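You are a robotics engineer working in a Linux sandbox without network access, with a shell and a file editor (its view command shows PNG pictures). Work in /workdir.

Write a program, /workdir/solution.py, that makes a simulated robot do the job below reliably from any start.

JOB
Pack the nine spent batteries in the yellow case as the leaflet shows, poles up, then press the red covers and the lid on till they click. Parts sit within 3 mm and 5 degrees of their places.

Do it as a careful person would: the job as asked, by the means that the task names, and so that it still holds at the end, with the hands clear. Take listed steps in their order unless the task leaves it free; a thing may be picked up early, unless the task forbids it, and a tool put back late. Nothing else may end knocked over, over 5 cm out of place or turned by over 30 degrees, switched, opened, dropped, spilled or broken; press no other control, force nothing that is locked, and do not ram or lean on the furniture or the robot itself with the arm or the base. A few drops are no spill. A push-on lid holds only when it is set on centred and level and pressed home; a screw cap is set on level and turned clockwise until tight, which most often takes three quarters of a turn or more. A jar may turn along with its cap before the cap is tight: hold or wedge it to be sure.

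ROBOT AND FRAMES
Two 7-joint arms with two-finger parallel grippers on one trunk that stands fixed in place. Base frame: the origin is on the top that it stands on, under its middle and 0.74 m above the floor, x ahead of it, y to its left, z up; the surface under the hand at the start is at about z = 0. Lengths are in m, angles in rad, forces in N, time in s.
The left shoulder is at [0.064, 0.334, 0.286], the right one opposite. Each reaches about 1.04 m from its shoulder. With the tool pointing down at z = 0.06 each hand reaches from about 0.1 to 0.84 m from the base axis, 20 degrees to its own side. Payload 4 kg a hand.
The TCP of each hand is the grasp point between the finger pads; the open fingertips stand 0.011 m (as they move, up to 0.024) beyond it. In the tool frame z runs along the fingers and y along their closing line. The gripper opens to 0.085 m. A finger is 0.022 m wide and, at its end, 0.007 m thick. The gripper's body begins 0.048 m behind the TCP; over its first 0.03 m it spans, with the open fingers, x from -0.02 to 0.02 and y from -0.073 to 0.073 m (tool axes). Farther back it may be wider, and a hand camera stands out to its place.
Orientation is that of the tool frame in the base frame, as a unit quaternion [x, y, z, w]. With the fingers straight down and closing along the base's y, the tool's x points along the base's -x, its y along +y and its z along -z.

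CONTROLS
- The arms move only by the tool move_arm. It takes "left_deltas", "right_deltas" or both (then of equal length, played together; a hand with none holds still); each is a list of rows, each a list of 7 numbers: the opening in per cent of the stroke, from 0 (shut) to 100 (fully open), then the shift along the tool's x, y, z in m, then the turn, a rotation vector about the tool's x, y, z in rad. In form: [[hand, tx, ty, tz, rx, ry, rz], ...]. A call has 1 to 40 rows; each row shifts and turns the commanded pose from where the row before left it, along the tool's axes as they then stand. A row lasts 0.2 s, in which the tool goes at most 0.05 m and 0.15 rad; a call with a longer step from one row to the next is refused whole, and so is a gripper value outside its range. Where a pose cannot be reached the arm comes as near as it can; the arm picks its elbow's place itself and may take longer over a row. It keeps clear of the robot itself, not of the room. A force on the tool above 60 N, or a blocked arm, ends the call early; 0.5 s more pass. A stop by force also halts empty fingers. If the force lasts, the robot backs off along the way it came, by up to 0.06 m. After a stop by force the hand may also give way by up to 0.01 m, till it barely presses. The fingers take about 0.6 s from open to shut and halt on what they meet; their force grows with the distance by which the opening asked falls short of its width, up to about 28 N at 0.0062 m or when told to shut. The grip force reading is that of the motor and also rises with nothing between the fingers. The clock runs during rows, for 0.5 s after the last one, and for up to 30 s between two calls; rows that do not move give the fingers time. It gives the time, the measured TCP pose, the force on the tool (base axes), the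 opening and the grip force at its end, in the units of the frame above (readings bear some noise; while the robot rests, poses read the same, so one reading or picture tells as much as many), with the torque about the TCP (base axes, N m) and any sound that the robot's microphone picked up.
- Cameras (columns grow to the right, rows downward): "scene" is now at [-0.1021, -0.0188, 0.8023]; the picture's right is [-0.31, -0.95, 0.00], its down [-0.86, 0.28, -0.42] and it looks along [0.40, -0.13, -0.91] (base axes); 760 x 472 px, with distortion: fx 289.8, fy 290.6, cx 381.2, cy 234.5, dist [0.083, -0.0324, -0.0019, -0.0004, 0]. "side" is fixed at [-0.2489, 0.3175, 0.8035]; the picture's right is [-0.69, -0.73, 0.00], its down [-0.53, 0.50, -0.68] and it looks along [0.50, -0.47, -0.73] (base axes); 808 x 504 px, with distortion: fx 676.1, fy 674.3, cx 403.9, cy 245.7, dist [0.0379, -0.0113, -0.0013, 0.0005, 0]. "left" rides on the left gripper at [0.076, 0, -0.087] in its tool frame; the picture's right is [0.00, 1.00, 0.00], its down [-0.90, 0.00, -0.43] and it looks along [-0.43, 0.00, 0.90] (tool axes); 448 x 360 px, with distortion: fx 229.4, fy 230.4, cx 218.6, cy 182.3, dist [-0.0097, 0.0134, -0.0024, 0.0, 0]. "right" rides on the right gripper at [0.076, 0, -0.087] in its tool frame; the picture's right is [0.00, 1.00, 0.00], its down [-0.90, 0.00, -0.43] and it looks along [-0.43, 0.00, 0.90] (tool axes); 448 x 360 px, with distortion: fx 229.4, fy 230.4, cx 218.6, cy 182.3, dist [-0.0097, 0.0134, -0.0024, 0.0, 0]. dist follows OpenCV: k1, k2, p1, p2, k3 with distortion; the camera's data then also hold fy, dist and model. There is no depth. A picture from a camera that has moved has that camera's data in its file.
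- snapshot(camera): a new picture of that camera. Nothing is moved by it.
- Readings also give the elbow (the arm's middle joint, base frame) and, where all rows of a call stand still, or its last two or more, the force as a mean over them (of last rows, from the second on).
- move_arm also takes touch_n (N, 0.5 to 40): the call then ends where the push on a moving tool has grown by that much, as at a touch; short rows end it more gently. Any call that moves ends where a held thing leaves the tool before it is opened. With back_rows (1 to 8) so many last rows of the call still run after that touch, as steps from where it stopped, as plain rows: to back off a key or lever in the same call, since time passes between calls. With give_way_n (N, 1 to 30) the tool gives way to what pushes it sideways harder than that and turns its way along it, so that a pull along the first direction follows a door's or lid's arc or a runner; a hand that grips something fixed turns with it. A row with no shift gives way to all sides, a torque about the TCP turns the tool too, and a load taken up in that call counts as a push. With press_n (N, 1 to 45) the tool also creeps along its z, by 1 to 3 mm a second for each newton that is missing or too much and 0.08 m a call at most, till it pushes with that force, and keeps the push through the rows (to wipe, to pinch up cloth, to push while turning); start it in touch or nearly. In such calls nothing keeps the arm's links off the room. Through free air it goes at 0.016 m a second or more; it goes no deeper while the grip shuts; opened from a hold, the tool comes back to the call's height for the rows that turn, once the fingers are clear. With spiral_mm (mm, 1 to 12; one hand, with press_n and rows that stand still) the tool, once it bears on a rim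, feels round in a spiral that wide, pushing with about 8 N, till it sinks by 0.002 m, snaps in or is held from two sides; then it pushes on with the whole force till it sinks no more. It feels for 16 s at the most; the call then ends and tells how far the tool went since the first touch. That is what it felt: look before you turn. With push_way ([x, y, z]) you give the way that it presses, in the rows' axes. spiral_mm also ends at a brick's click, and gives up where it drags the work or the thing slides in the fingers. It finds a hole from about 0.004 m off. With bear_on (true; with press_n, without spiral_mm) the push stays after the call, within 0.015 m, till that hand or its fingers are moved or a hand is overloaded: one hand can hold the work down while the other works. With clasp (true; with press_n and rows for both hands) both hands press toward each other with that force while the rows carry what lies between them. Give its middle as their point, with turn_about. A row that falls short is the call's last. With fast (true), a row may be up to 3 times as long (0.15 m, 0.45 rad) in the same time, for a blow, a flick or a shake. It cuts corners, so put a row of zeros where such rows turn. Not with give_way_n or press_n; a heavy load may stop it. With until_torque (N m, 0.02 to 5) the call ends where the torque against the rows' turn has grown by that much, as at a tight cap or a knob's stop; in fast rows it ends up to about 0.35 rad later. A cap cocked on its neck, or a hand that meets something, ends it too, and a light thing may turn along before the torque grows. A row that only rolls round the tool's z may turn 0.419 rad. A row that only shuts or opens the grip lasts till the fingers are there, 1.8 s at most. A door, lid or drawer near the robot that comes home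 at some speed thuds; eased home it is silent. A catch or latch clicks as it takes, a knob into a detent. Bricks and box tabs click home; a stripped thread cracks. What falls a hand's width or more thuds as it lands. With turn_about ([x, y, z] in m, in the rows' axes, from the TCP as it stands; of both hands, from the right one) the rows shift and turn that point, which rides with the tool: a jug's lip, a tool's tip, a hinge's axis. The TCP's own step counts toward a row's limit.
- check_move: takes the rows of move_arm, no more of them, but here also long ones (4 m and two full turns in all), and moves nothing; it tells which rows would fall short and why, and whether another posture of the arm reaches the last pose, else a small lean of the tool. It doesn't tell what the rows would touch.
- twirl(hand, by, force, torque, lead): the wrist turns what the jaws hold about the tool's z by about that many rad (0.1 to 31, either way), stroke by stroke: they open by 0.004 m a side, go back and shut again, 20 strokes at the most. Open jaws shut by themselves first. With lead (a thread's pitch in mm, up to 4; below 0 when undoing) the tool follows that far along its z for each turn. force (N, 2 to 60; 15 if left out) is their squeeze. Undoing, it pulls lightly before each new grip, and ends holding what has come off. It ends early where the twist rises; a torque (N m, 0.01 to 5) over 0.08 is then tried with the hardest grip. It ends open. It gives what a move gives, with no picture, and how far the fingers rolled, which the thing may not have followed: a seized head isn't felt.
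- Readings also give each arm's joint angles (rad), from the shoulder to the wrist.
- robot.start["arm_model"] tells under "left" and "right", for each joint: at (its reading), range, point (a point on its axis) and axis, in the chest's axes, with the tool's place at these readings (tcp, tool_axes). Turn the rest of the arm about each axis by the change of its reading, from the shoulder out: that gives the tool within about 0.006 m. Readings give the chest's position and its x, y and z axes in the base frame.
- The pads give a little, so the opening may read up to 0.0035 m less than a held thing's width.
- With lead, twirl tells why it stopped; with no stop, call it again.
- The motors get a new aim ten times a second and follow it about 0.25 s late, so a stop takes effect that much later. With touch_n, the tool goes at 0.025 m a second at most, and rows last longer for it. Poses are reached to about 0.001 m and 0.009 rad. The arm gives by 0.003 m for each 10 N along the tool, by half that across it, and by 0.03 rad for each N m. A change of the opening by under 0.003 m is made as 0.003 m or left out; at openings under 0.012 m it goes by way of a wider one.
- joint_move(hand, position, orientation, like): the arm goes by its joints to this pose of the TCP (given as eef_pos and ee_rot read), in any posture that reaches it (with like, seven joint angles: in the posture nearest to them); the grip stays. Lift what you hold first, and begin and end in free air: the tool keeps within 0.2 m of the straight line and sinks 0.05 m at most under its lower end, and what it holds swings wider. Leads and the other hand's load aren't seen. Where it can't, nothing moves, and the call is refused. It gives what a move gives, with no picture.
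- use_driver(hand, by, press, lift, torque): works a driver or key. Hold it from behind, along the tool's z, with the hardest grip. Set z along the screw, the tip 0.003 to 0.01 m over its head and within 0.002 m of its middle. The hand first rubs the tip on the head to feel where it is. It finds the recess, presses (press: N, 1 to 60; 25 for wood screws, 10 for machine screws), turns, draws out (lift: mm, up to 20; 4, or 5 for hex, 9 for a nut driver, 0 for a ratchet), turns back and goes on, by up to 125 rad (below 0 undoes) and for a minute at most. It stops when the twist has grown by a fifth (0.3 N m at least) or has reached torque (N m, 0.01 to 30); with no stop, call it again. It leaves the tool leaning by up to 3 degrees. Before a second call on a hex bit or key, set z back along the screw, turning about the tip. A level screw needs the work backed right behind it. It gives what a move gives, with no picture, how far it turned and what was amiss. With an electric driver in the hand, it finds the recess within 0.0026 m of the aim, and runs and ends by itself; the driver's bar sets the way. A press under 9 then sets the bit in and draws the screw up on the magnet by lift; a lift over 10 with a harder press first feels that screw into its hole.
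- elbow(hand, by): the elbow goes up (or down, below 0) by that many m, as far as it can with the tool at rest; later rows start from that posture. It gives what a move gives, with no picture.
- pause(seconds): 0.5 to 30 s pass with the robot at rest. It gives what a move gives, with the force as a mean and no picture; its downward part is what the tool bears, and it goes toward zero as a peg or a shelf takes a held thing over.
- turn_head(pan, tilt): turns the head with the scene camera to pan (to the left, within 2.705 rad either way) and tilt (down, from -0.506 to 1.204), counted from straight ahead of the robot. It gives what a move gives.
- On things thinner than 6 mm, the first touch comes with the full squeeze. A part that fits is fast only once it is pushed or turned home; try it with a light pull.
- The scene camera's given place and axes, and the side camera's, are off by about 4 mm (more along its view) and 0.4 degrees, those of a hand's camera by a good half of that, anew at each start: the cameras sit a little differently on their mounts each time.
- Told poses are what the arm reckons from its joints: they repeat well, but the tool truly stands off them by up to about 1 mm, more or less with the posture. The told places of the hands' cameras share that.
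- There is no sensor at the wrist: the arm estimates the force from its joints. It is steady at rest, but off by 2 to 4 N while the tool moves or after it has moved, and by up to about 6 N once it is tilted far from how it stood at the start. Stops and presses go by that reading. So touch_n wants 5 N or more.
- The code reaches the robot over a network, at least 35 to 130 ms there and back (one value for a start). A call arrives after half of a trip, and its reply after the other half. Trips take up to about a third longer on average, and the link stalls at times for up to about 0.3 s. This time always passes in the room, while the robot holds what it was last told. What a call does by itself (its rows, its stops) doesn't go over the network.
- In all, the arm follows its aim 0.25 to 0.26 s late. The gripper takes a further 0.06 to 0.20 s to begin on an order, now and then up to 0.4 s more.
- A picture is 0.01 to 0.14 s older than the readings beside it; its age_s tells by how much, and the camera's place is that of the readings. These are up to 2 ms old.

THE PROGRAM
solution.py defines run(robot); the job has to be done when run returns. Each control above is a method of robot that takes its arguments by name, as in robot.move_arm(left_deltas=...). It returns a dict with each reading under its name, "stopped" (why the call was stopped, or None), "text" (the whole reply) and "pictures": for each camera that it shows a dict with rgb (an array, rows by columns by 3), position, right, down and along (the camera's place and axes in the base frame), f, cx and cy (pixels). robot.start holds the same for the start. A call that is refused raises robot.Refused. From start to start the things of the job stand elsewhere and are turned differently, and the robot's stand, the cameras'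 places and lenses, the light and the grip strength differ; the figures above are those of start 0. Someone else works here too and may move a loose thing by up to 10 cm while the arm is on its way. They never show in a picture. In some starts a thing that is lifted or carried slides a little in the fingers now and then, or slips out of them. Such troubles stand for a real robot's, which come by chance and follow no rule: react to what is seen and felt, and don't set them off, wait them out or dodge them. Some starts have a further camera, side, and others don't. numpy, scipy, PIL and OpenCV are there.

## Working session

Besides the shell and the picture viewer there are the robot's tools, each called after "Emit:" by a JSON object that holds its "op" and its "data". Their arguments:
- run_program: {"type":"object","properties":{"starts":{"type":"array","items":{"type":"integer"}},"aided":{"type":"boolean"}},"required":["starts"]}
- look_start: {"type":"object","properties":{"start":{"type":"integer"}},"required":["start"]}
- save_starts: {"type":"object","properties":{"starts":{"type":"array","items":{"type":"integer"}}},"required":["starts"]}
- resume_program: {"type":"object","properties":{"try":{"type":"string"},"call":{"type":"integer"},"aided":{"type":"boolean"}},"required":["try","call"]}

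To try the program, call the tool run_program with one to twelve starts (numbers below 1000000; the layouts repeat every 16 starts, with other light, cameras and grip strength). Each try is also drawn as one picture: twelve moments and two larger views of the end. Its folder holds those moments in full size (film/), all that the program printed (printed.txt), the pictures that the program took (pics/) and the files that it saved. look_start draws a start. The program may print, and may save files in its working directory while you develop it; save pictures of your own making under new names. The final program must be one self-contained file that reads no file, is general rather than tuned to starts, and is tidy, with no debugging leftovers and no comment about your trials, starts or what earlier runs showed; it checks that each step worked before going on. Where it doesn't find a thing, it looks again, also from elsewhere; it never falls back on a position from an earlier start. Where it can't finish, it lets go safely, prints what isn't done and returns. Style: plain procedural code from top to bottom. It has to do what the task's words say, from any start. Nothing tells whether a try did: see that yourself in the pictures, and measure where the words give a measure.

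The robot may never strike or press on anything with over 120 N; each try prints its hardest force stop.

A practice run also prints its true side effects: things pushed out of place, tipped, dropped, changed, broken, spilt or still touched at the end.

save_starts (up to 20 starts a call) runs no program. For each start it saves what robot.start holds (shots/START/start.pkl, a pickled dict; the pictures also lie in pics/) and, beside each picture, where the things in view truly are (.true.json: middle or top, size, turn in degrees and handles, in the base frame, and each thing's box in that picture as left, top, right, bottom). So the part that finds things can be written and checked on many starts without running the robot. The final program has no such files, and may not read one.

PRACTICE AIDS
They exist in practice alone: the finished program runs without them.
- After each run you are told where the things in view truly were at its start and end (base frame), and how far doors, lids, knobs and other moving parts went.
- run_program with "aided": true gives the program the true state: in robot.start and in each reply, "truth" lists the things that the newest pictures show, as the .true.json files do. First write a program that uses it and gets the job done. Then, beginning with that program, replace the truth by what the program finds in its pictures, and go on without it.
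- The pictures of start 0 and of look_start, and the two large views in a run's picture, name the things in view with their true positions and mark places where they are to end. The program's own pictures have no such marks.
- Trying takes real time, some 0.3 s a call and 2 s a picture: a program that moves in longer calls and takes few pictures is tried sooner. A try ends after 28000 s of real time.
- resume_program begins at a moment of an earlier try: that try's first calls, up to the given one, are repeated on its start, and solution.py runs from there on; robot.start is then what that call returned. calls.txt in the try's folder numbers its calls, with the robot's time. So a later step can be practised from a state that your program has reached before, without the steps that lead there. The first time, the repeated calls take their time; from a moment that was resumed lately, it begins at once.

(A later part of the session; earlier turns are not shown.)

View /workdir/v/g0.png

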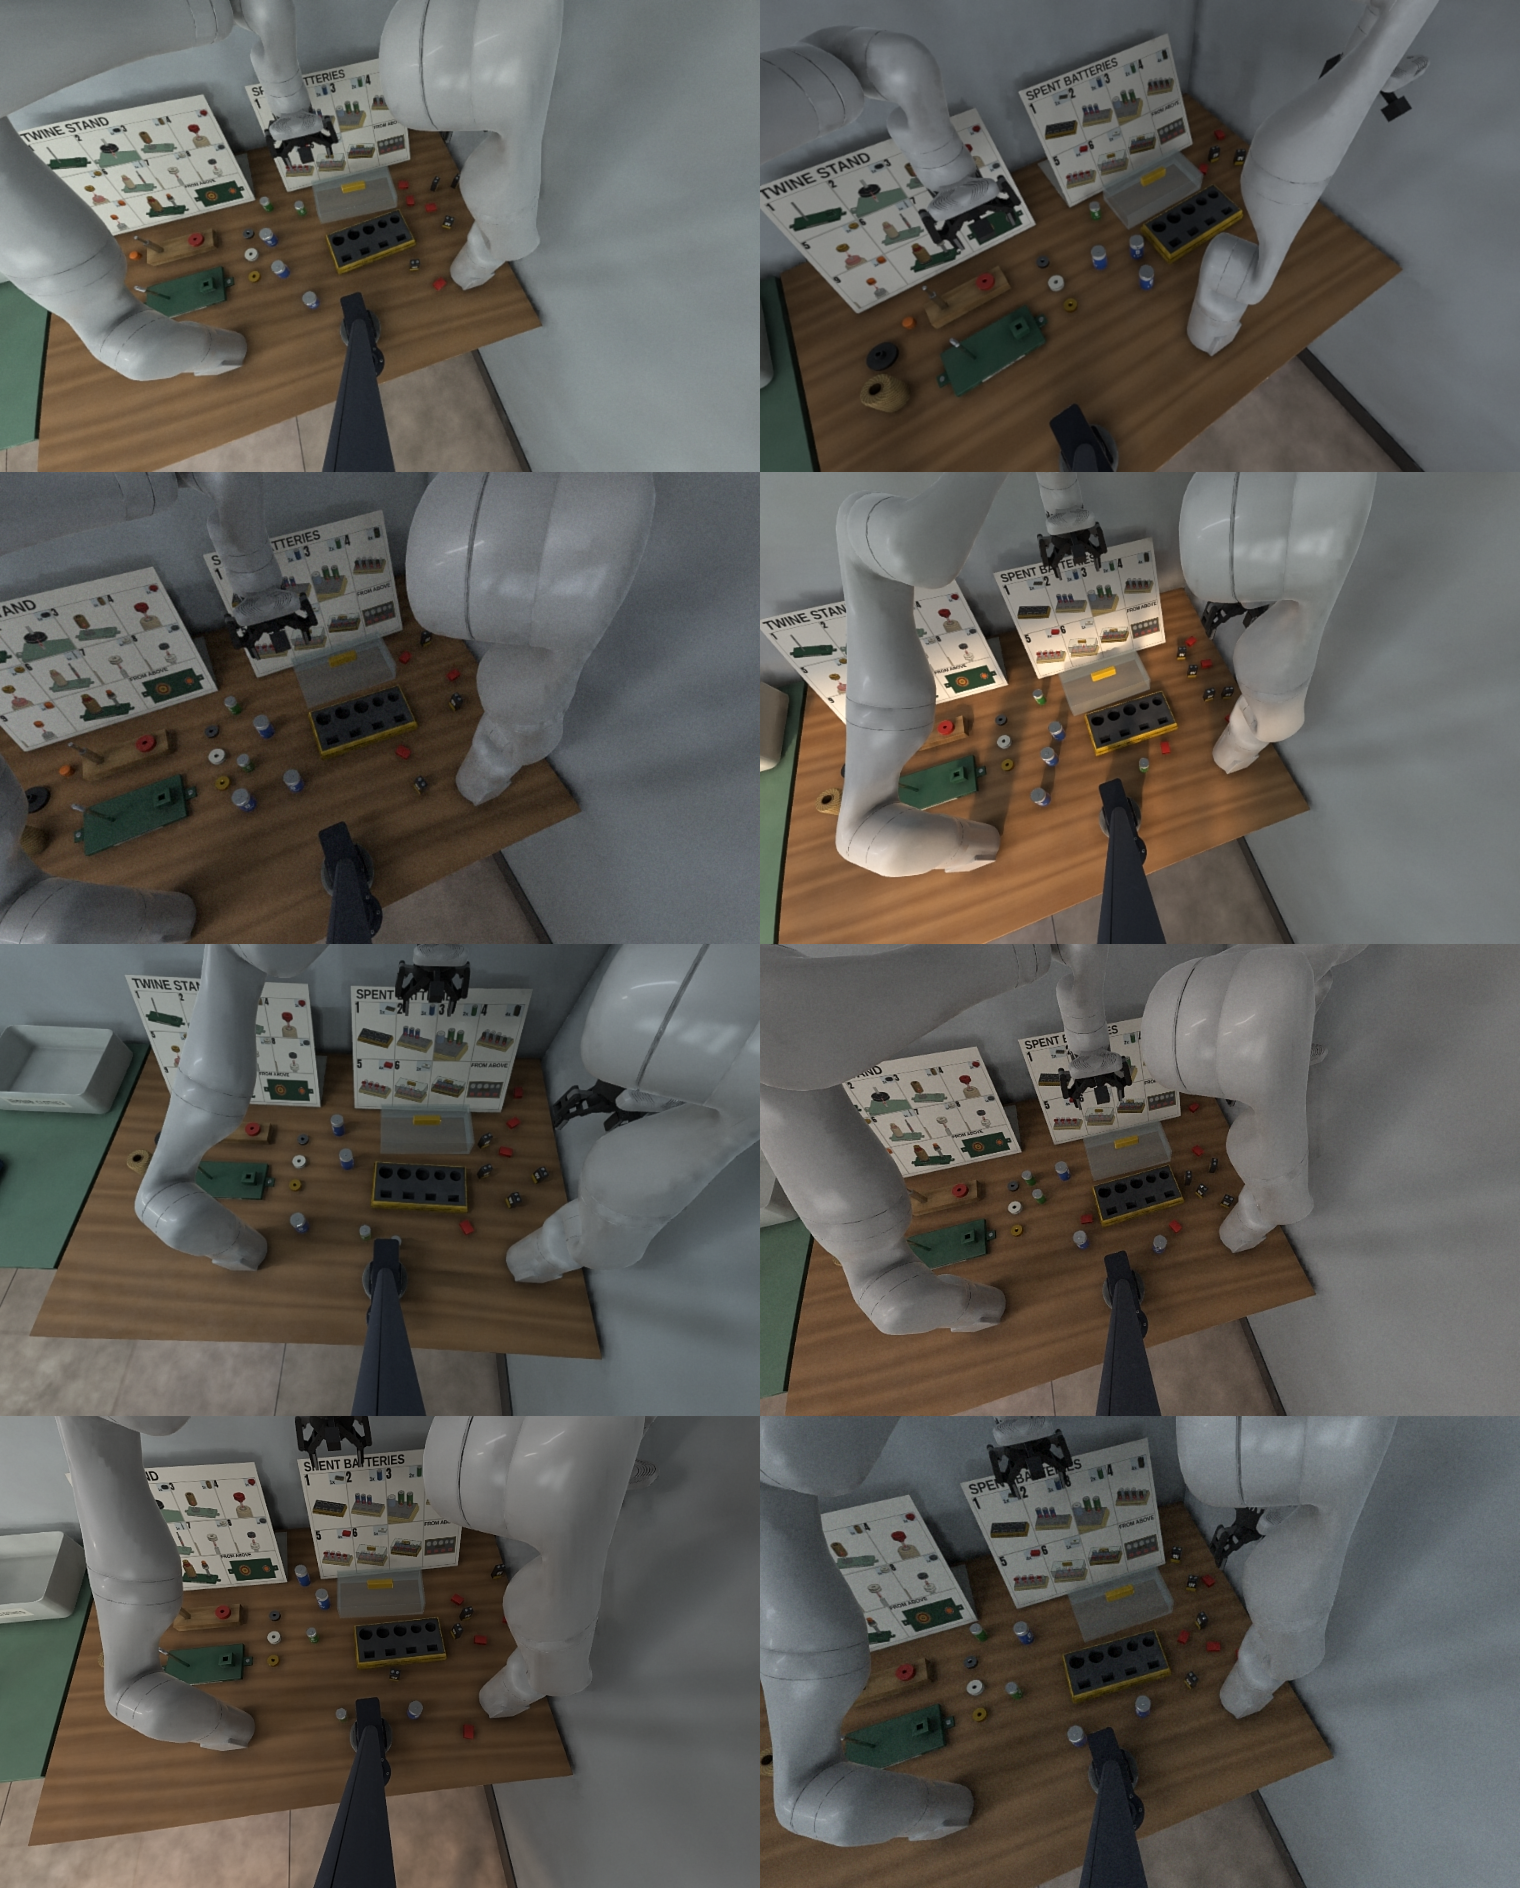

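View /workdir/v/g1.png

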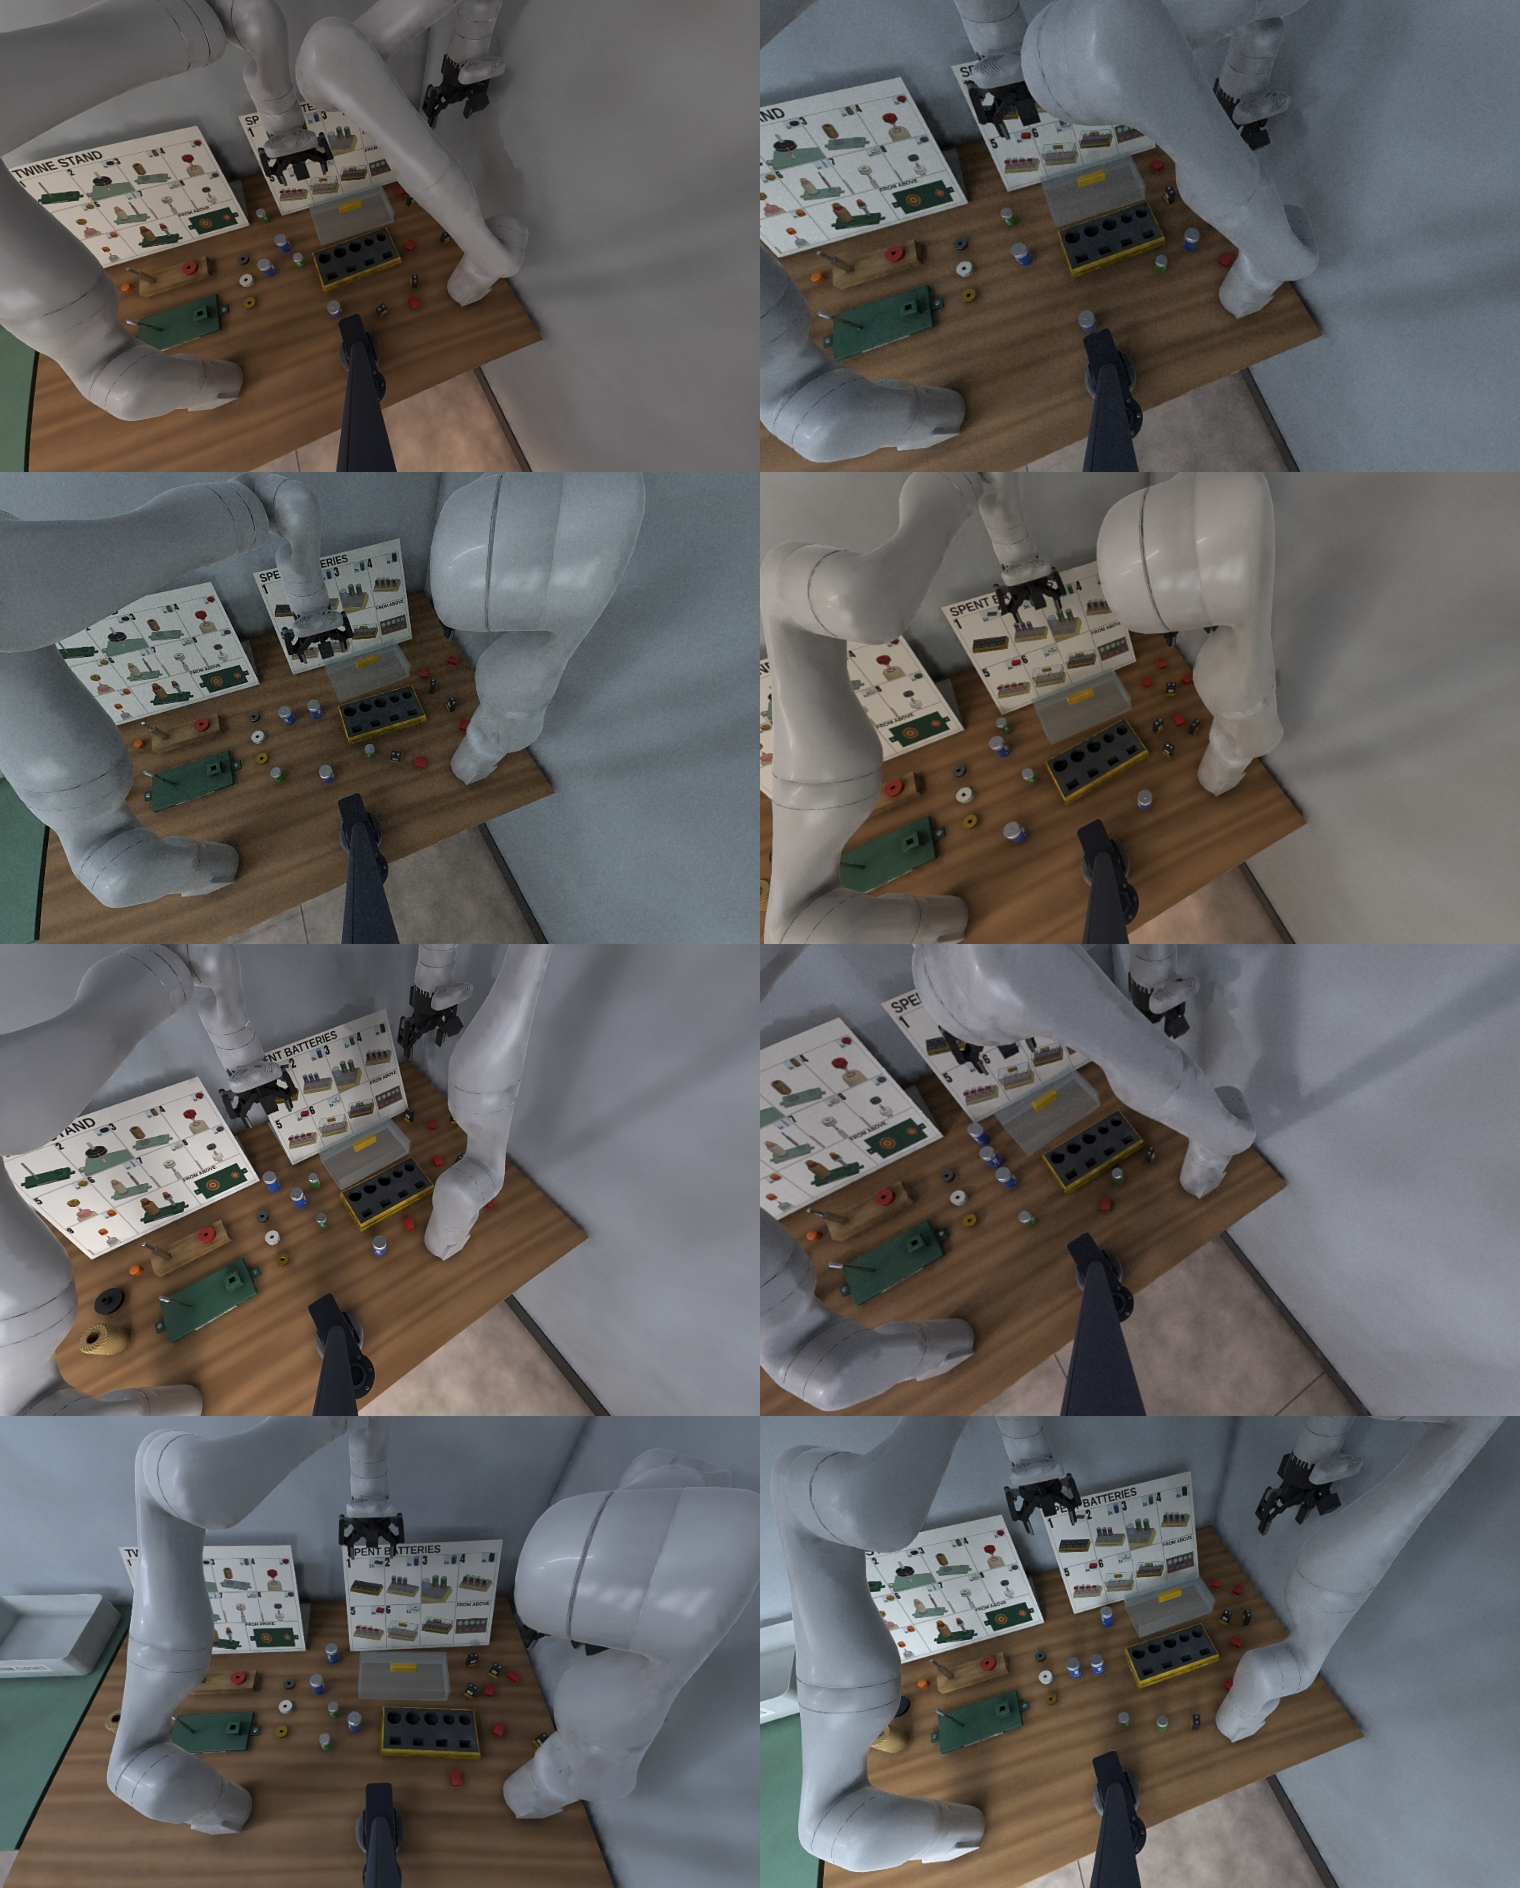

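```bash
cd /workdir; cat > solution.py <<'EOF'
import numpy as np, time, os, pickle
from scipy.spatial.transform import Rotation as Rot

DOWN = np.array([[-1.,0,0],[0,1,0],[0,0,-1]])
def rows_to(p0,R0,p1,R1,g,step=0.04,turn=0.13):
    rv=Rot.from_matrix(R0.T@R1).as_rotvec()
    n=max(1,int(np.ceil(max(np.linalg.norm(p1-p0)/step,np.linalg.norm(rv)/turn))))
    rows=[];R=R0
    for i in range(n):
        rows.append([g]+list(map(float,R.T@((p1-p0)/n)))+list(map(float,rv/n)))
        R=R@Rot.from_rotvec(rv/n).as_matrix()
    return rows
def run(robot):
    print([a for a in dir(robot) if not a.startswith('_')], os.getcwd())
    st=robot.start
    def pose(h): return np.array(st[h+'_eef_pos']),Rot.from_quat(st[h+'_ee_rot']).as_matrix()
    def go(h,p,R,g=100,**k):
        nonlocal st
        p0,R0=pose(h)
        t=time.time()
        st=robot.move_arm(**{h+'_deltas':rows_to(p0,R0,np.array(p),R,g)},**k)
        print(h,p,'->',st[h+'_eef_pos'],st[h+'_ee_rot'],st['time_s'],st['stopped'],list(st['pictures']),round(time.time()-t,2))
    def tilt(a): return Rot.from_euler('y',-a,degrees=True).as_matrix()@DOWN
    go('left',[0.40,-0.02,0.30],tilt(29))
    print(st['text'])
    print(st.keys())
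    s=robot.snapshot(camera='left'); print(s['text'], s.keys())
    for y in (0.04,-0.06,-0.15,-0.24):
        if y==-0.15: go('right',[0.25,-0.42,0.30],DOWN)
        go('left',[0.56,y,0.28],tilt(29))
        go('left',[0.49,y,0.18],tilt(29))
        go('left',[0.49,y,0.26],tilt(29))
    print(robot.check_move(left_deltas=[[100,0.4,0,0,0,0,0]])['text'])
EOF
```

```text
(no output)
```

Emit:
{"op": "run_program", "data": {"starts": [0], "aided": true}}

```text
start 0: the program ran to its end; ended at 18 s after 16 calls; force stops 0; side effects: none; picture: runs/002_start0/film.png
truly, at the start (base frame, m): battery case middle [0.234, -0.097, 0.017], turned -86.0 degrees; large round battery middle [0.11, 0.103, 0.031], turned -165.0 degrees; large round battery middle [0.218, 0.164, 0.031], turned -66.0 degrees; large round battery middle [0.324, 0.18, 0.031], turned -179.0 degrees; medium round battery middle [0.395, 0.075, 0.025], turned -170.0 degrees; medium round battery middle [0.439, 0.169, 0.025], turned 140.0 degrees; block battery middle [0.119, -0.191, 0.024], turned -102.0 degrees; block battery middle [0.34, -0.417, 0.024], turned 126.0 degrees; block battery middle [0.214, -0.335, 0.024], turned -127.0 degrees; block battery middle [0.351, -0.35, 0.024], turned 132.0 degrees; pole cover middle [0.39, -0.257, 0.007], turned 70.0 degrees; pole cover middle [0.05, -0.241, 0.007], turned 112.0 degrees; pole cover middle [0.327, -0.258, 0.007], turned -14.0 degrees; pole cover middle [0.284, -0.311, 0.007], turned 80.0 degrees; battery case lid middle [0.389, -0.095, 0.043], turned -94.0 degrees; battery leaflet middle [0.577, -0.105, 0.133], turned -90.0 degrees
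truly, at the end (base frame, m): battery case middle [0.234, -0.097, 0.017], turned -86.0 degrees; large round battery middle [0.11, 0.103, 0.031], turned -165.0 degrees; large round battery middle [0.218, 0.164, 0.031], turned -66.0 degrees; large round battery middle [0.324, 0.18, 0.031], turned -179.0 degrees; medium round battery middle [0.395, 0.075, 0.025], turned -170.0 degrees; medium round battery middle [0.439, 0.169, 0.025], turned 140.0 degrees; block battery middle [0.119, -0.191, 0.024], turned -102.0 degrees; block battery middle [0.34, -0.417, 0.024], turned 126.0 degrees; block battery middle [0.214, -0.335, 0.024], turned -127.0 degrees; block battery middle [0.351, -0.35, 0.024], turned 132.0 degrees; pole cover middle [0.39, -0.257, 0.007], turned 70.0 degrees; pole cover middle [0.05, -0.241, 0.007], turned 112.0 degrees; pole cover middle [0.327, -0.258, 0.007], turned -14.0 degrees; pole cover middle [0.284, -0.311, 0.007], turned 80.0 degrees; battery case lid middle [0.389, -0.095, 0.043], turned -94.0 degrees; battery leaflet middle [0.577, -0.105, 0.133], turned -90.0 degrees
right_ee_rot: [0.001, 1.0, 0.001, -0.001]
right_force: [0.0, 0.1, -0.1]
right_wrist_torque: [-0.02, -0.01, 0.0]
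right_width: 0.0853
right_gripper_force: 0.1
right_joint angles: [-1.663, -0.452, -1.009, 1.991, -0.384, 1.419, -2.377]
right_elbow: [0.069, -0.1411, 0.6619]
left joints allow a turn about the tool's z of: [1.396, -5.76]
chest position: [0.0001, -0.0, 0.2859]
chest axes: [[1.0, 0.0, 0.0], [0.0, 1.0, 0.0], [0.0, 0.0, 1.0]]
head pan, tilt: [-0.314, 1.14]
dict_keys(['stopped', 'text', 'time_s', 'left_eef_pos', 'left_ee_rot', 'left_force', 'left_wrist_torque', 'left_width', 'left_gripper_force', 'left_joint angles', 'left_elbow', 'right_eef_pos', 'right_ee_rot', 'right_force', 'right_wrist_torque', 'right_width', 'right_gripper_force', 'right_joint angles', 'right_elbow', "left joints allow a turn about the tool's z of", 'chest position', 'chest axes', 'head pan, tilt', 'truth', 'pictures'])
taken dict_keys(['stopped', 'text', 'taken', 'truth', 'pictures'])
left [0.56, 0.04, 0.28] -> [0.5604, 0.0405, 0.28] [0.003, 0.968, -0.001, 0.25] 3.0 None [] 0.35
left [0.49, 0.04, 0.18] -> [0.4892, 0.0397, 0.18] [-0.003, 0.968, 0.001, 0.252] 4.4 None [] 0.32
left [0.49, 0.04, 0.26] -> [0.4901, 0.04, 0.2603] [-0.002, 0.968, 0.0, 0.251] 5.5 None [] 0.28
left [0.56, -0.06, 0.28] -> [0.5603, -0.0605, 0.2788] [0.001, 0.969, 0.001, 0.249] 6.9 None [] 0.54
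left [0.49, -0.06, 0.18] -> [0.4899, -0.0597, 0.1805] [0.002, 0.968, 0.0, 0.251] 8.4 None [] 0.38
left [0.49, -0.06, 0.26] -> [0.4902, -0.06, 0.2599] [-0.002, 0.968, -0.001, 0.251] 9.3 None [] 0.26
right [0.25, -0.42, 0.3] -> [0.2653, -0.3988, 0.3016] [-0.013, 1.0, -0.008, 0.008] 10.5 None [] 0.31
left [0.56, -0.15, 0.28] -> [0.5608, -0.1495, 0.2792] [-0.002, 0.969, 0.0, 0.249] 11.8 None [] 0.36
left [0.49, -0.15, 0.18] -> [0.4893, -0.1501, 0.1796] [0.003, 0.968, 0.003, 0.252] 13.2 None [] 0.61
left [0.49, -0.15, 0.26] -> [0.49, -0.1484, 0.2607] [-0.002, 0.968, -0.001, 0.25] 14.3 None [] 0.31
left [0.56, -0.24, 0.28] -> [0.5605, -0.2406, 0.2795] [-0.002, 0.969, 0.0, 0.249] 15.8 None [] 0.36
left [0.49, -0.24, 0.18] -> [0.4897, -0.2398, 0.1808] [0.002, 0.967, 0.001, 0.253] 17.1 None [] 0.35
left [0.49, -0.24, 0.26] -> [0.4908, -0.2396, 0.26] [0.002, 0.969, -0.002, 0.249] 18.2 None [] 0.5
left hand would fall short: row 1 (row 1: the arm would meet the other arm; short by 0.15 m and 0.0 rad; no clear posture reaches the last pose from here; it does with the tool turned by [-0.454, 0.0, -0.244] rad about the base axes)
```

```bash
cd /workdir; ls runs/ runs/002_start0 runs/002_start0/*/; head -30 runs/002_start0/printed.txt; cat runs/002_start0/calls.txt
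```

```text
runs/:
002_start0

runs/002_start0:
calls.txt
film
film.png
pics
printed.txt
solution.py

runs/002_start0/film/:
00_0s.png
01_0s.png
02_6s.png
03_6s.png
04_6s.png
05_12s.png
06_12s.png
07_17s.png
08_17s.png
09_17s.png
10_18s.png
11_18s.png

runs/002_start0/pics/:
000_left.json
000_left.png
000_right.json
000_right.png
000_scene.json
000_scene.png
000_side.json
000_side.png
002_left.json
002_left.png
['Refused', 'start'] /workdir/runs/002_start0
left [0.4, -0.02, 0.3] -> [0.4002, -0.0205, 0.3005] [0.001, 0.969, -0.001, 0.249] 1.4 None [] 0.34
time_s: 1.4
left_eef_pos: [0.4002, -0.0205, 0.3005]
left_ee_rot: [0.001, 0.969, -0.001, 0.249]
left_force: [0.6, 0.6, -1.7]
left_wrist_torque: [-0.18, 0.02, -0.03]
left_width: 0.0853
left_gripper_force: 0.0
left_joint angles: [1.066, 0.26, 0.0, 1.705, 0.529, 0.984, 1.824]
left_elbow: [0.1171, 0.2381, 0.6929]
right_eef_pos: [0.2963, -0.3509, 0.3014]
right_ee_rot: [0.001, 1.0, 0.001, -0.001]
right_force: [0.0, 0.1, -0.1]
right_wrist_torque: [-0.02, -0.01, 0.0]
right_width: 0.0853
right_gripper_force: 0.1
right_joint angles: [-1.663, -0.452, -1.009, 1.991, -0.384, 1.419, -2.377]
right_elbow: [0.069, -0.1411, 0.6619]
left joints allow a turn about the tool's z of: [1.396, -5.76]
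chest position: [0.0001, -0.0, 0.2859]
chest axes: [[1.0, 0.0, 0.0], [0.0, 1.0, 0.0], [0.0, 0.0, 1.0]]
head pan, tilt: [-0.314, 1.14]
dict_keys(['stopped', 'text', 'time_s', 'left_eef_pos', 'left_ee_rot', 'left_force', 'left_wrist_torque', 'left_width', 'left_gripper_force', 'left_joint angles', 'left_elbow', 'right_eef_pos', 'right_ee_rot', 'right_force', 'right_wrist_torque', 'right_width', 'right_gripper_force', 'right_joint angles', 'right_elbow', "left joints allow a turn about the tool's z of", 'chest position', 'chest axes', 'head pan, tilt', 'truth', 'pictures'])
taken dict_keys(['stopped', 'text', 'taken', 'truth', 'pictures'])
left [0.56, 0.04, 0.28] -> [0.5604, 0.0405, 0.28] [0.003, 0.968, -0.001, 0.25] 3.0 None [] 0.35
left [0.49, 0.04, 0.18] -> [0.4892, 0.0397, 0.18] [-0.003, 0.968, 0.001, 0.252] 4.4 None [] 0.32
left [0.49, 0.04, 0.26] -> [0.4901, 0.04, 0.2603] [-0.002, 0.968, 0.0, 0.251] 5.5 None [] 0.28
left [0.56, -0.06, 0.28] -> [0.5603, -0.0605, 0.2788] [0.001, 0.969, 0.001, 0.249] 6.9 None [] 0.54
left [0.49, -0.06, 0.18] -> [0.4899, -0.0597, 0.1805] [0.002, 0.968, 0.0, 0.251] 8.4 None [] 0.38
1 1.4 s move_arm
2 1.4 s snapshot
3 3.0 s move_arm
4 4.4 s move_arm
5 5.5 s move_arm
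6 6.9 s move_arm
7 8.4 s move_arm
8 9.3 s move_arm
9 10.5 s move_arm
10 11.8 s move_arm
11 13.2 s move_arm
12 14.3 s move_arm
13 15.8 s move_arm
14 17.1 s move_arm
15 18.2 s move_arm
16 18.3 s check_move
```

```bash
cd /workdir; python3 - <<'EOF'
s=open('solution.py').read()
i=s.index("    go('left',[0.40,-0.02")
s=s[:i]+'''    def snap(c):
        t=time.time(); s=robot.snapshot(camera=c); print('snap',c,round(time.time()-t,2),s['taken'])
    go('right',[0.35,-0.42,0.30],DOWN)
    go('left',[0.47,-0.105,0.22],tilt(29)); snap('left')
    for y in (0.02,-0.06,-0.15,-0.24):
        go('left',[0.575,y,0.25],tilt(29)); snap('left')
        go('left',[0.515,y,0.15],tilt(29)); snap('left')
        go('left',[0.49,y,0.26],tilt(29))
    go('left',[0.25,-0.097,0.15],DOWN); snap('left')
    go('left',[0.25,-0.097,0.08],DOWN); snap('left')
    go('left',[0.26,-0.097,0.14],tilt(-25)); snap('left')
    go('left',[0.389,-0.095,0.16],DOWN); snap('left')
    go('left',[0.218,0.164,0.16],DOWN); snap('left')
    go('left',[0.218,0.164,0.09],DOWN); snap('left')
    go('left',[0.218,0.164,0.20],DOWN)
    go('right',[0.34,-0.33,0.16],DOWN); snap('right')
    go('right',[0.34,-0.33,0.08],DOWN); snap('right')
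    go('right',[0.33,-0.26,0.08],DOWN); snap('right')
    go('right',[0.33,-0.26,0.04],DOWN); snap('right')
    snap('side'); snap('scene')
'''
open('solution.py','w').write(s)
EOF
```

```text
(no output)
```

Emit:
{"op": "run_program", "data": {"starts": [0]}}

```text
start 0: the program ran to its end; ended at 38 s after 46 calls; force stops 1, the hardest at 60 N; side effects: bc lid is still touched; picture: runs/003_start0/film.png
truly, at the start (base frame, m): battery case middle [0.234, -0.097, 0.017], turned -86.0 degrees; large round battery middle [0.11, 0.103, 0.031], turned -165.0 degrees; large round battery middle [0.218, 0.164, 0.031], turned -66.0 degrees; large round battery middle [0.324, 0.18, 0.031], turned -179.0 degrees; medium round battery middle [0.395, 0.075, 0.025], turned -170.0 degrees; medium round battery middle [0.439, 0.169, 0.025], turned 140.0 degrees; block battery middle [0.119, -0.191, 0.024], turned -102.0 degrees; block battery middle [0.34, -0.417, 0.024], turned 126.0 degrees; block battery middle [0.214, -0.335, 0.024], turned -127.0 degrees; block battery middle [0.351, -0.35, 0.024], turned 132.0 degrees; pole cover middle [0.39, -0.257, 0.007], turned 70.0 degrees; pole cover middle [0.05, -0.241, 0.007], turned 112.0 degrees; pole cover middle [0.327, -0.258, 0.007], turned -14.0 degrees; pole cover middle [0.284, -0.311, 0.007], turned 80.0 degrees; battery case lid middle [0.389, -0.095, 0.043], turned -94.0 degrees; battery leaflet middle [0.577, -0.105, 0.133], turned -90.0 degrees
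truly, at the end (base frame, m): battery case middle [0.234, -0.097, 0.017], turned -86.0 degrees; large round battery middle [0.11, 0.103, 0.031], turned -165.0 degrees; large round battery middle [0.218, 0.164, 0.031], turned -66.0 degrees; large round battery middle [0.324, 0.18, 0.031], turned -179.0 degrees; medium round battery middle [0.395, 0.075, 0.025], turned -170.0 degrees; medium round battery middle [0.439, 0.169, 0.025], turned 140.0 degrees; block battery middle [0.119, -0.191, 0.024], turned -102.0 degrees; block battery middle [0.34, -0.417, 0.024], turned 126.0 degrees; block battery middle [0.214, -0.335, 0.024], turned -127.0 degrees; block battery middle [0.351, -0.35, 0.024], turned 132.0 degrees; pole cover middle [0.39, -0.257, 0.007], turned 70.0 degrees; pole cover middle [0.05, -0.241, 0.007], turned 112.0 degrees; pole cover middle [0.327, -0.258, 0.007], turned -14.0 degrees; pole cover middle [0.284, -0.311, 0.007], turned 80.0 degrees; battery case lid middle [0.387, -0.123, 0.089], turned -94.0 degrees; spindle thumb nut middle [0.228, 0.24, 0.008], turned -90.0 degrees
6] [-0.001, 0.968, -0.001, 0.25] 7.0 None [] 0.36
left [0.575, -0.06, 0.25] -> [0.576, -0.0597, 0.2491] [-0.001, 0.969, 0.001, 0.248] 8.2 None [] 0.37
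snap left 0.28 
left [0.515, -0.06, 0.15] -> [0.5142, -0.0605, 0.1498] [0.001, 0.968, 0.0, 0.251] 9.6 None [] 0.39
snap left 0.28 
left [0.49, -0.06, 0.26] -> [0.4901, -0.0596, 0.2601] [0.001, 0.968, 0.0, 0.251] 11.0 None [] 0.37
left [0.575, -0.15, 0.25] -> [0.5757, -0.1503, 0.2494] [0.0, 0.968, 0.002, 0.249] 12.3 None [] 0.58
snap left 0.3 
left [0.515, -0.15, 0.15] -> [0.5151, -0.1497, 0.1511] [0.001, 0.967, 0.0, 0.253] 13.6 None [] 0.33
snap left 0.31 
left [0.49, -0.15, 0.26] -> [0.4899, -0.1502, 0.2596] [-0.002, 0.969, 0.0, 0.248] 14.9 None [] 0.37
left [0.575, -0.24, 0.25] -> [0.5752, -0.2398, 0.2494] [0.002, 0.968, -0.001, 0.25] 16.4 None [] 0.39
snap left 0.44 
left [0.515, -0.24, 0.15] -> [0.5153, -0.2405, 0.1506] [-0.003, 0.967, -0.001, 0.254] 17.6 None [] 0.38
snap left 0.29 
left [0.49, -0.24, 0.26] -> [0.4905, -0.2402, 0.2585] [0.002, 0.968, 0.002, 0.25] 19.6 None [] 0.49
left [0.25, -0.097, 0.15] -> [0.2504, -0.0965, 0.1507] [0.0, 1.0, -0.003, 0.001] 21.8 None [] 0.59
snap left 0.56 
left [0.25, -0.097, 0.08] -> [0.2492, -0.0976, 0.0812] [0.0, 1.0, 0.0, -0.002] 23.6 None [] 0.44
snap left 0.36 
left [0.26, -0.097, 0.14] -> [0.26, -0.0968, 0.1397] [0.001, 0.977, 0.003, -0.215] 25.0 None [] 0.38
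snap left 0.37 
left [0.389, -0.095, 0.16] -> [0.3879, -0.0947, 0.1596] [0.0, 1.0, -0.002, -0.004] 27.2 None [] 0.58
snap left 0.57 
left [0.218, 0.164, 0.16] -> [0.2178, 0.1643, 0.1588] [-0.001, 1.0, -0.001, 0.004] 29.4 None [] 0.55
snap left 0.36 
left [0.218, 0.164, 0.09] -> [0.2184, 0.1632, 0.0904] [-0.001, 1.0, 0.002, -0.001] 31.2 None [] 0.42
snap left 0.31 
left [0.218, 0.164, 0.2] -> [0.218, 0.1637, 0.2001] [0.001, 1.0, -0.001, 0.0] 32.6 None [] 0.36
right [0.34, -0.33, 0.16] -> [0.348, -0.3987, 0.2922] [0.005, 1.0, -0.031, 0.004] 33.5 stopped in row 2 (right hand): the force on the tool passed its limit at 60 N (the readings are from after the stop); the commanded pose is now the measured one [] 0.44
snap right 0.27 
right [0.34, -0.33, 0.08] -> [0.3375, -0.3258, 0.0803] [0.001, 1.0, 0.011, -0.003] 35.5 None [] 0.48
snap right 0.31 
right [0.33, -0.26, 0.08] -> [0.3301, -0.2604, 0.0804] [0.002, 1.0, 0.0, -0.001] 36.5 None [] 0.24
snap right 0.32 
right [0.33, -0.26, 0.04] -> [0.3287, -0.2582, 0.0524] [-0.005, 1.0, 0.023, 0.007] 37.6 None [] 0.33
snap right 0.54 
snap side 0.61 
snap scene 0.57
```

View /workdir/runs/003_start0/film.png

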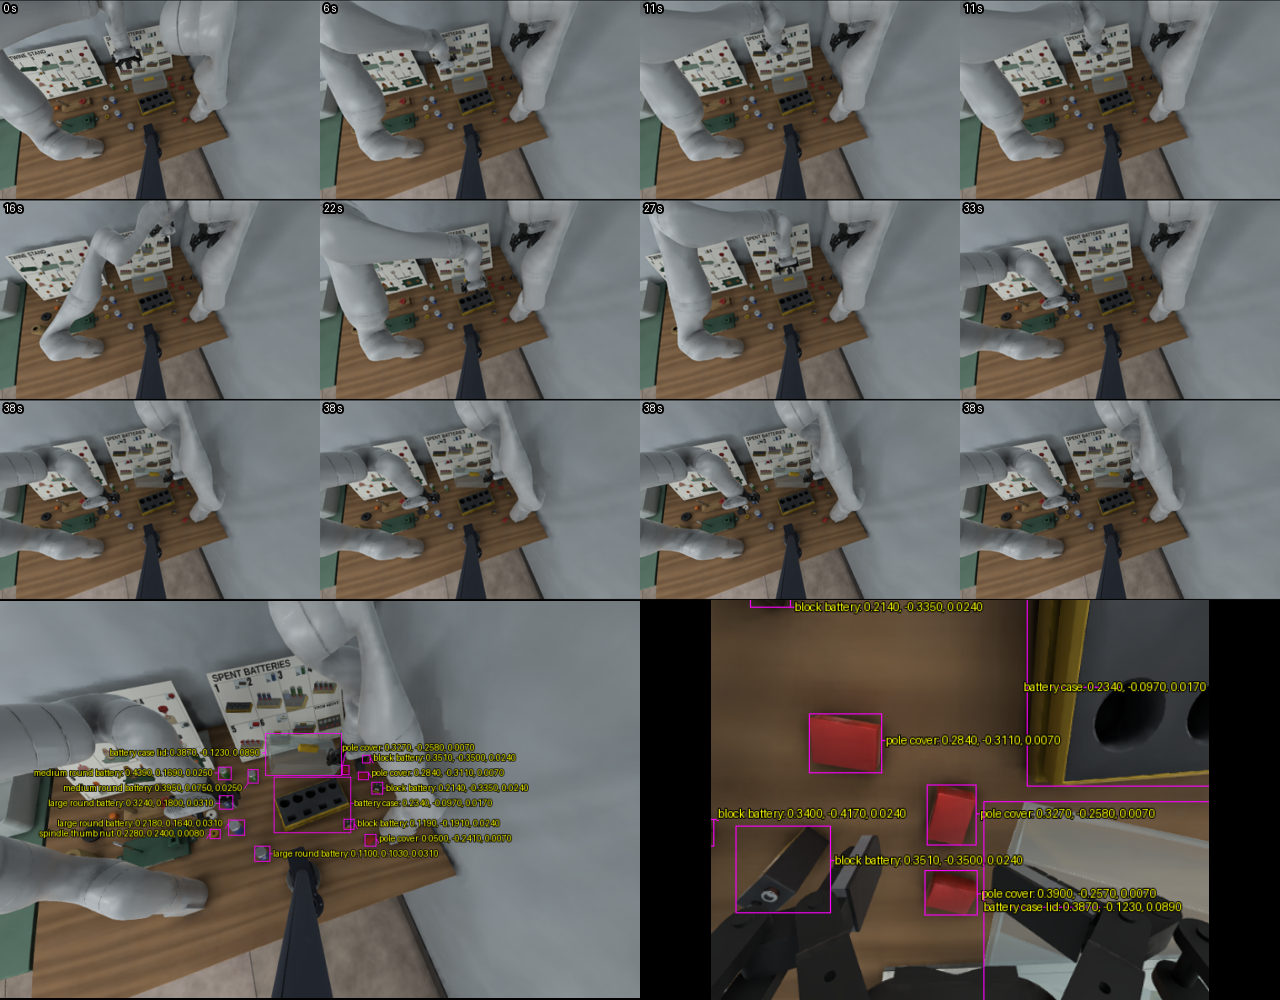

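```bash
cd /workdir; ls runs/003_start0/pics/*.png; head -8 runs/003_start0/printed.txt; cat > tile.py <<'EOF'
import sys,cv2,numpy as np
out,cols,sc=sys.argv[1],int(sys.argv[2]),float(sys.argv[3])
ims=[cv2.imread(f) for f in sys.argv[4:]]
h=max(i.shape[0] for i in ims);w=max(i.shape[1] for i in ims)
T=[]
for f,i in zip(sys.argv[4:],ims):
    t=np.zeros((h,w,3),np.uint8);t[:i.shape[0],:i.shape[1]]=i
    t=cv2.resize(t,None,fx=sc,fy=sc,interpolation=cv2.INTER_CUBIC if sc>1 else cv2.INTER_AREA)
    cv2.putText(t,f.split('/')[-1][:-4],(3,14),0,0.5,(0,255,255),1);T.append(t)
while len(T)%cols:T.append(np.zeros_like(T[0]))
cv2.imwrite(out,np.vstack([np.hstack(T[i:i+cols]) for i in range(0,len(T),cols)]))
EOF
cd runs/003_start0/pics; python3 /workdir/tile.py /workdir/v/a.png 3 1.4 $(ls 0*_left.png | sed -n 2,10p)
```

```text
runs/003_start0/pics/000_left.png
runs/003_start0/pics/000_right.png
runs/003_start0/pics/000_scene.png
runs/003_start0/pics/000_side.png
runs/003_start0/pics/003_left.png
runs/003_start0/pics/005_left.png
runs/003_start0/pics/008_left.png
runs/003_start0/pics/011_left.png
runs/003_start0/pics/013_left.png
runs/003_start0/pics/017_left.png
runs/003_start0/pics/019_left.png
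runs/003_start0/pics/023_left.png
runs/003_start0/pics/025_left.png
runs/003_start0/pics/029_left.png
runs/003_start0/pics/031_left.png
runs/003_start0/pics/033_left.png
runs/003_start0/pics/036_left.png
runs/003_start0/pics/038_left.png
runs/003_start0/pics/040_left.png
runs/003_start0/pics/044_right.png
runs/003_start0/pics/046_right.png
runs/003_start0/pics/048_right.png
runs/003_start0/pics/051_right.png
runs/003_start0/pics/052_side.png
runs/003_start0/pics/053_scene.png
['Refused', 'start'] /workdir/runs/003_start0
right [0.35, -0.42, 0.3] -> [0.3389, -0.3987, 0.3004] [0.003, 1.0, -0.003, -0.014] 1.2 None [] 0.37
left [0.47, -0.105, 0.22] -> [0.4703, -0.1048, 0.2201] [-0.001, 0.969, 0.003, 0.246] 2.5 None [] 0.43
snap left 0.51 
left [0.575, 0.02, 0.25] -> [0.5754, 0.0201, 0.2494] [0.003, 0.967, -0.002, 0.255] 4.4 None [] 0.52
snap left 0.29 
left [0.515, 0.02, 0.15] -> [0.5138, 0.0187, 0.1511] [-0.001, 0.968, -0.001, 0.25] 5.6 None [] 0.34
snap left 0.54 
```

View /workdir/v/a.png

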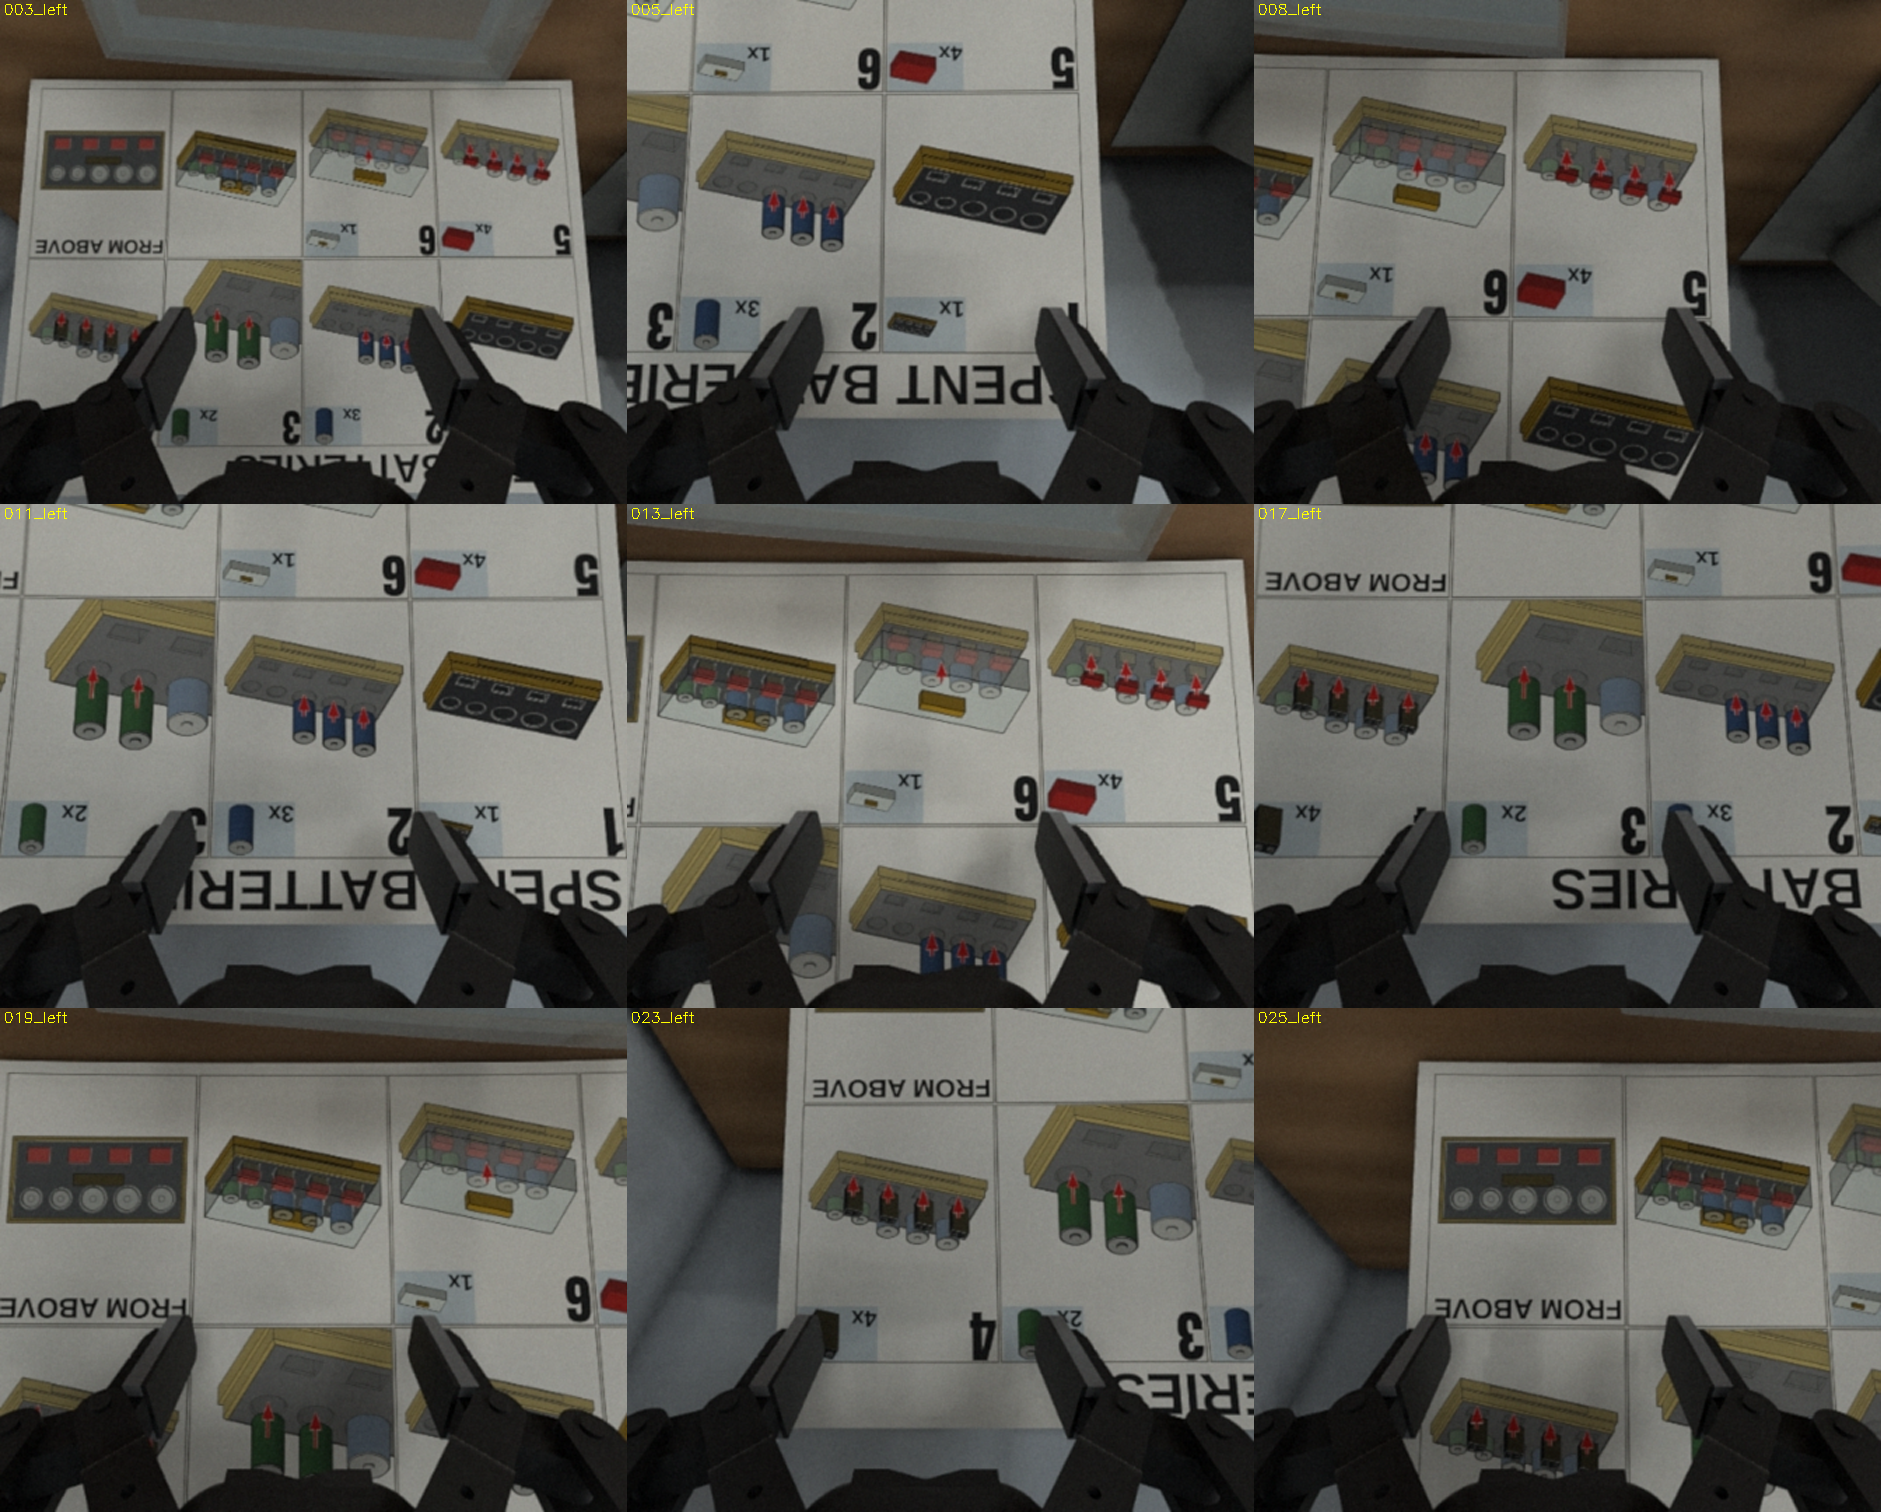

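```bash
cd /workdir/runs/003_start0/pics; python3 /workdir/tile.py /workdir/v/a.png 3 1.4 029_left.png 031_left.png 033_left.png 036_left.png 038_left.png 040_left.png 044_right.png 046_right.png 048_right.png
```

```text
(no output)
```

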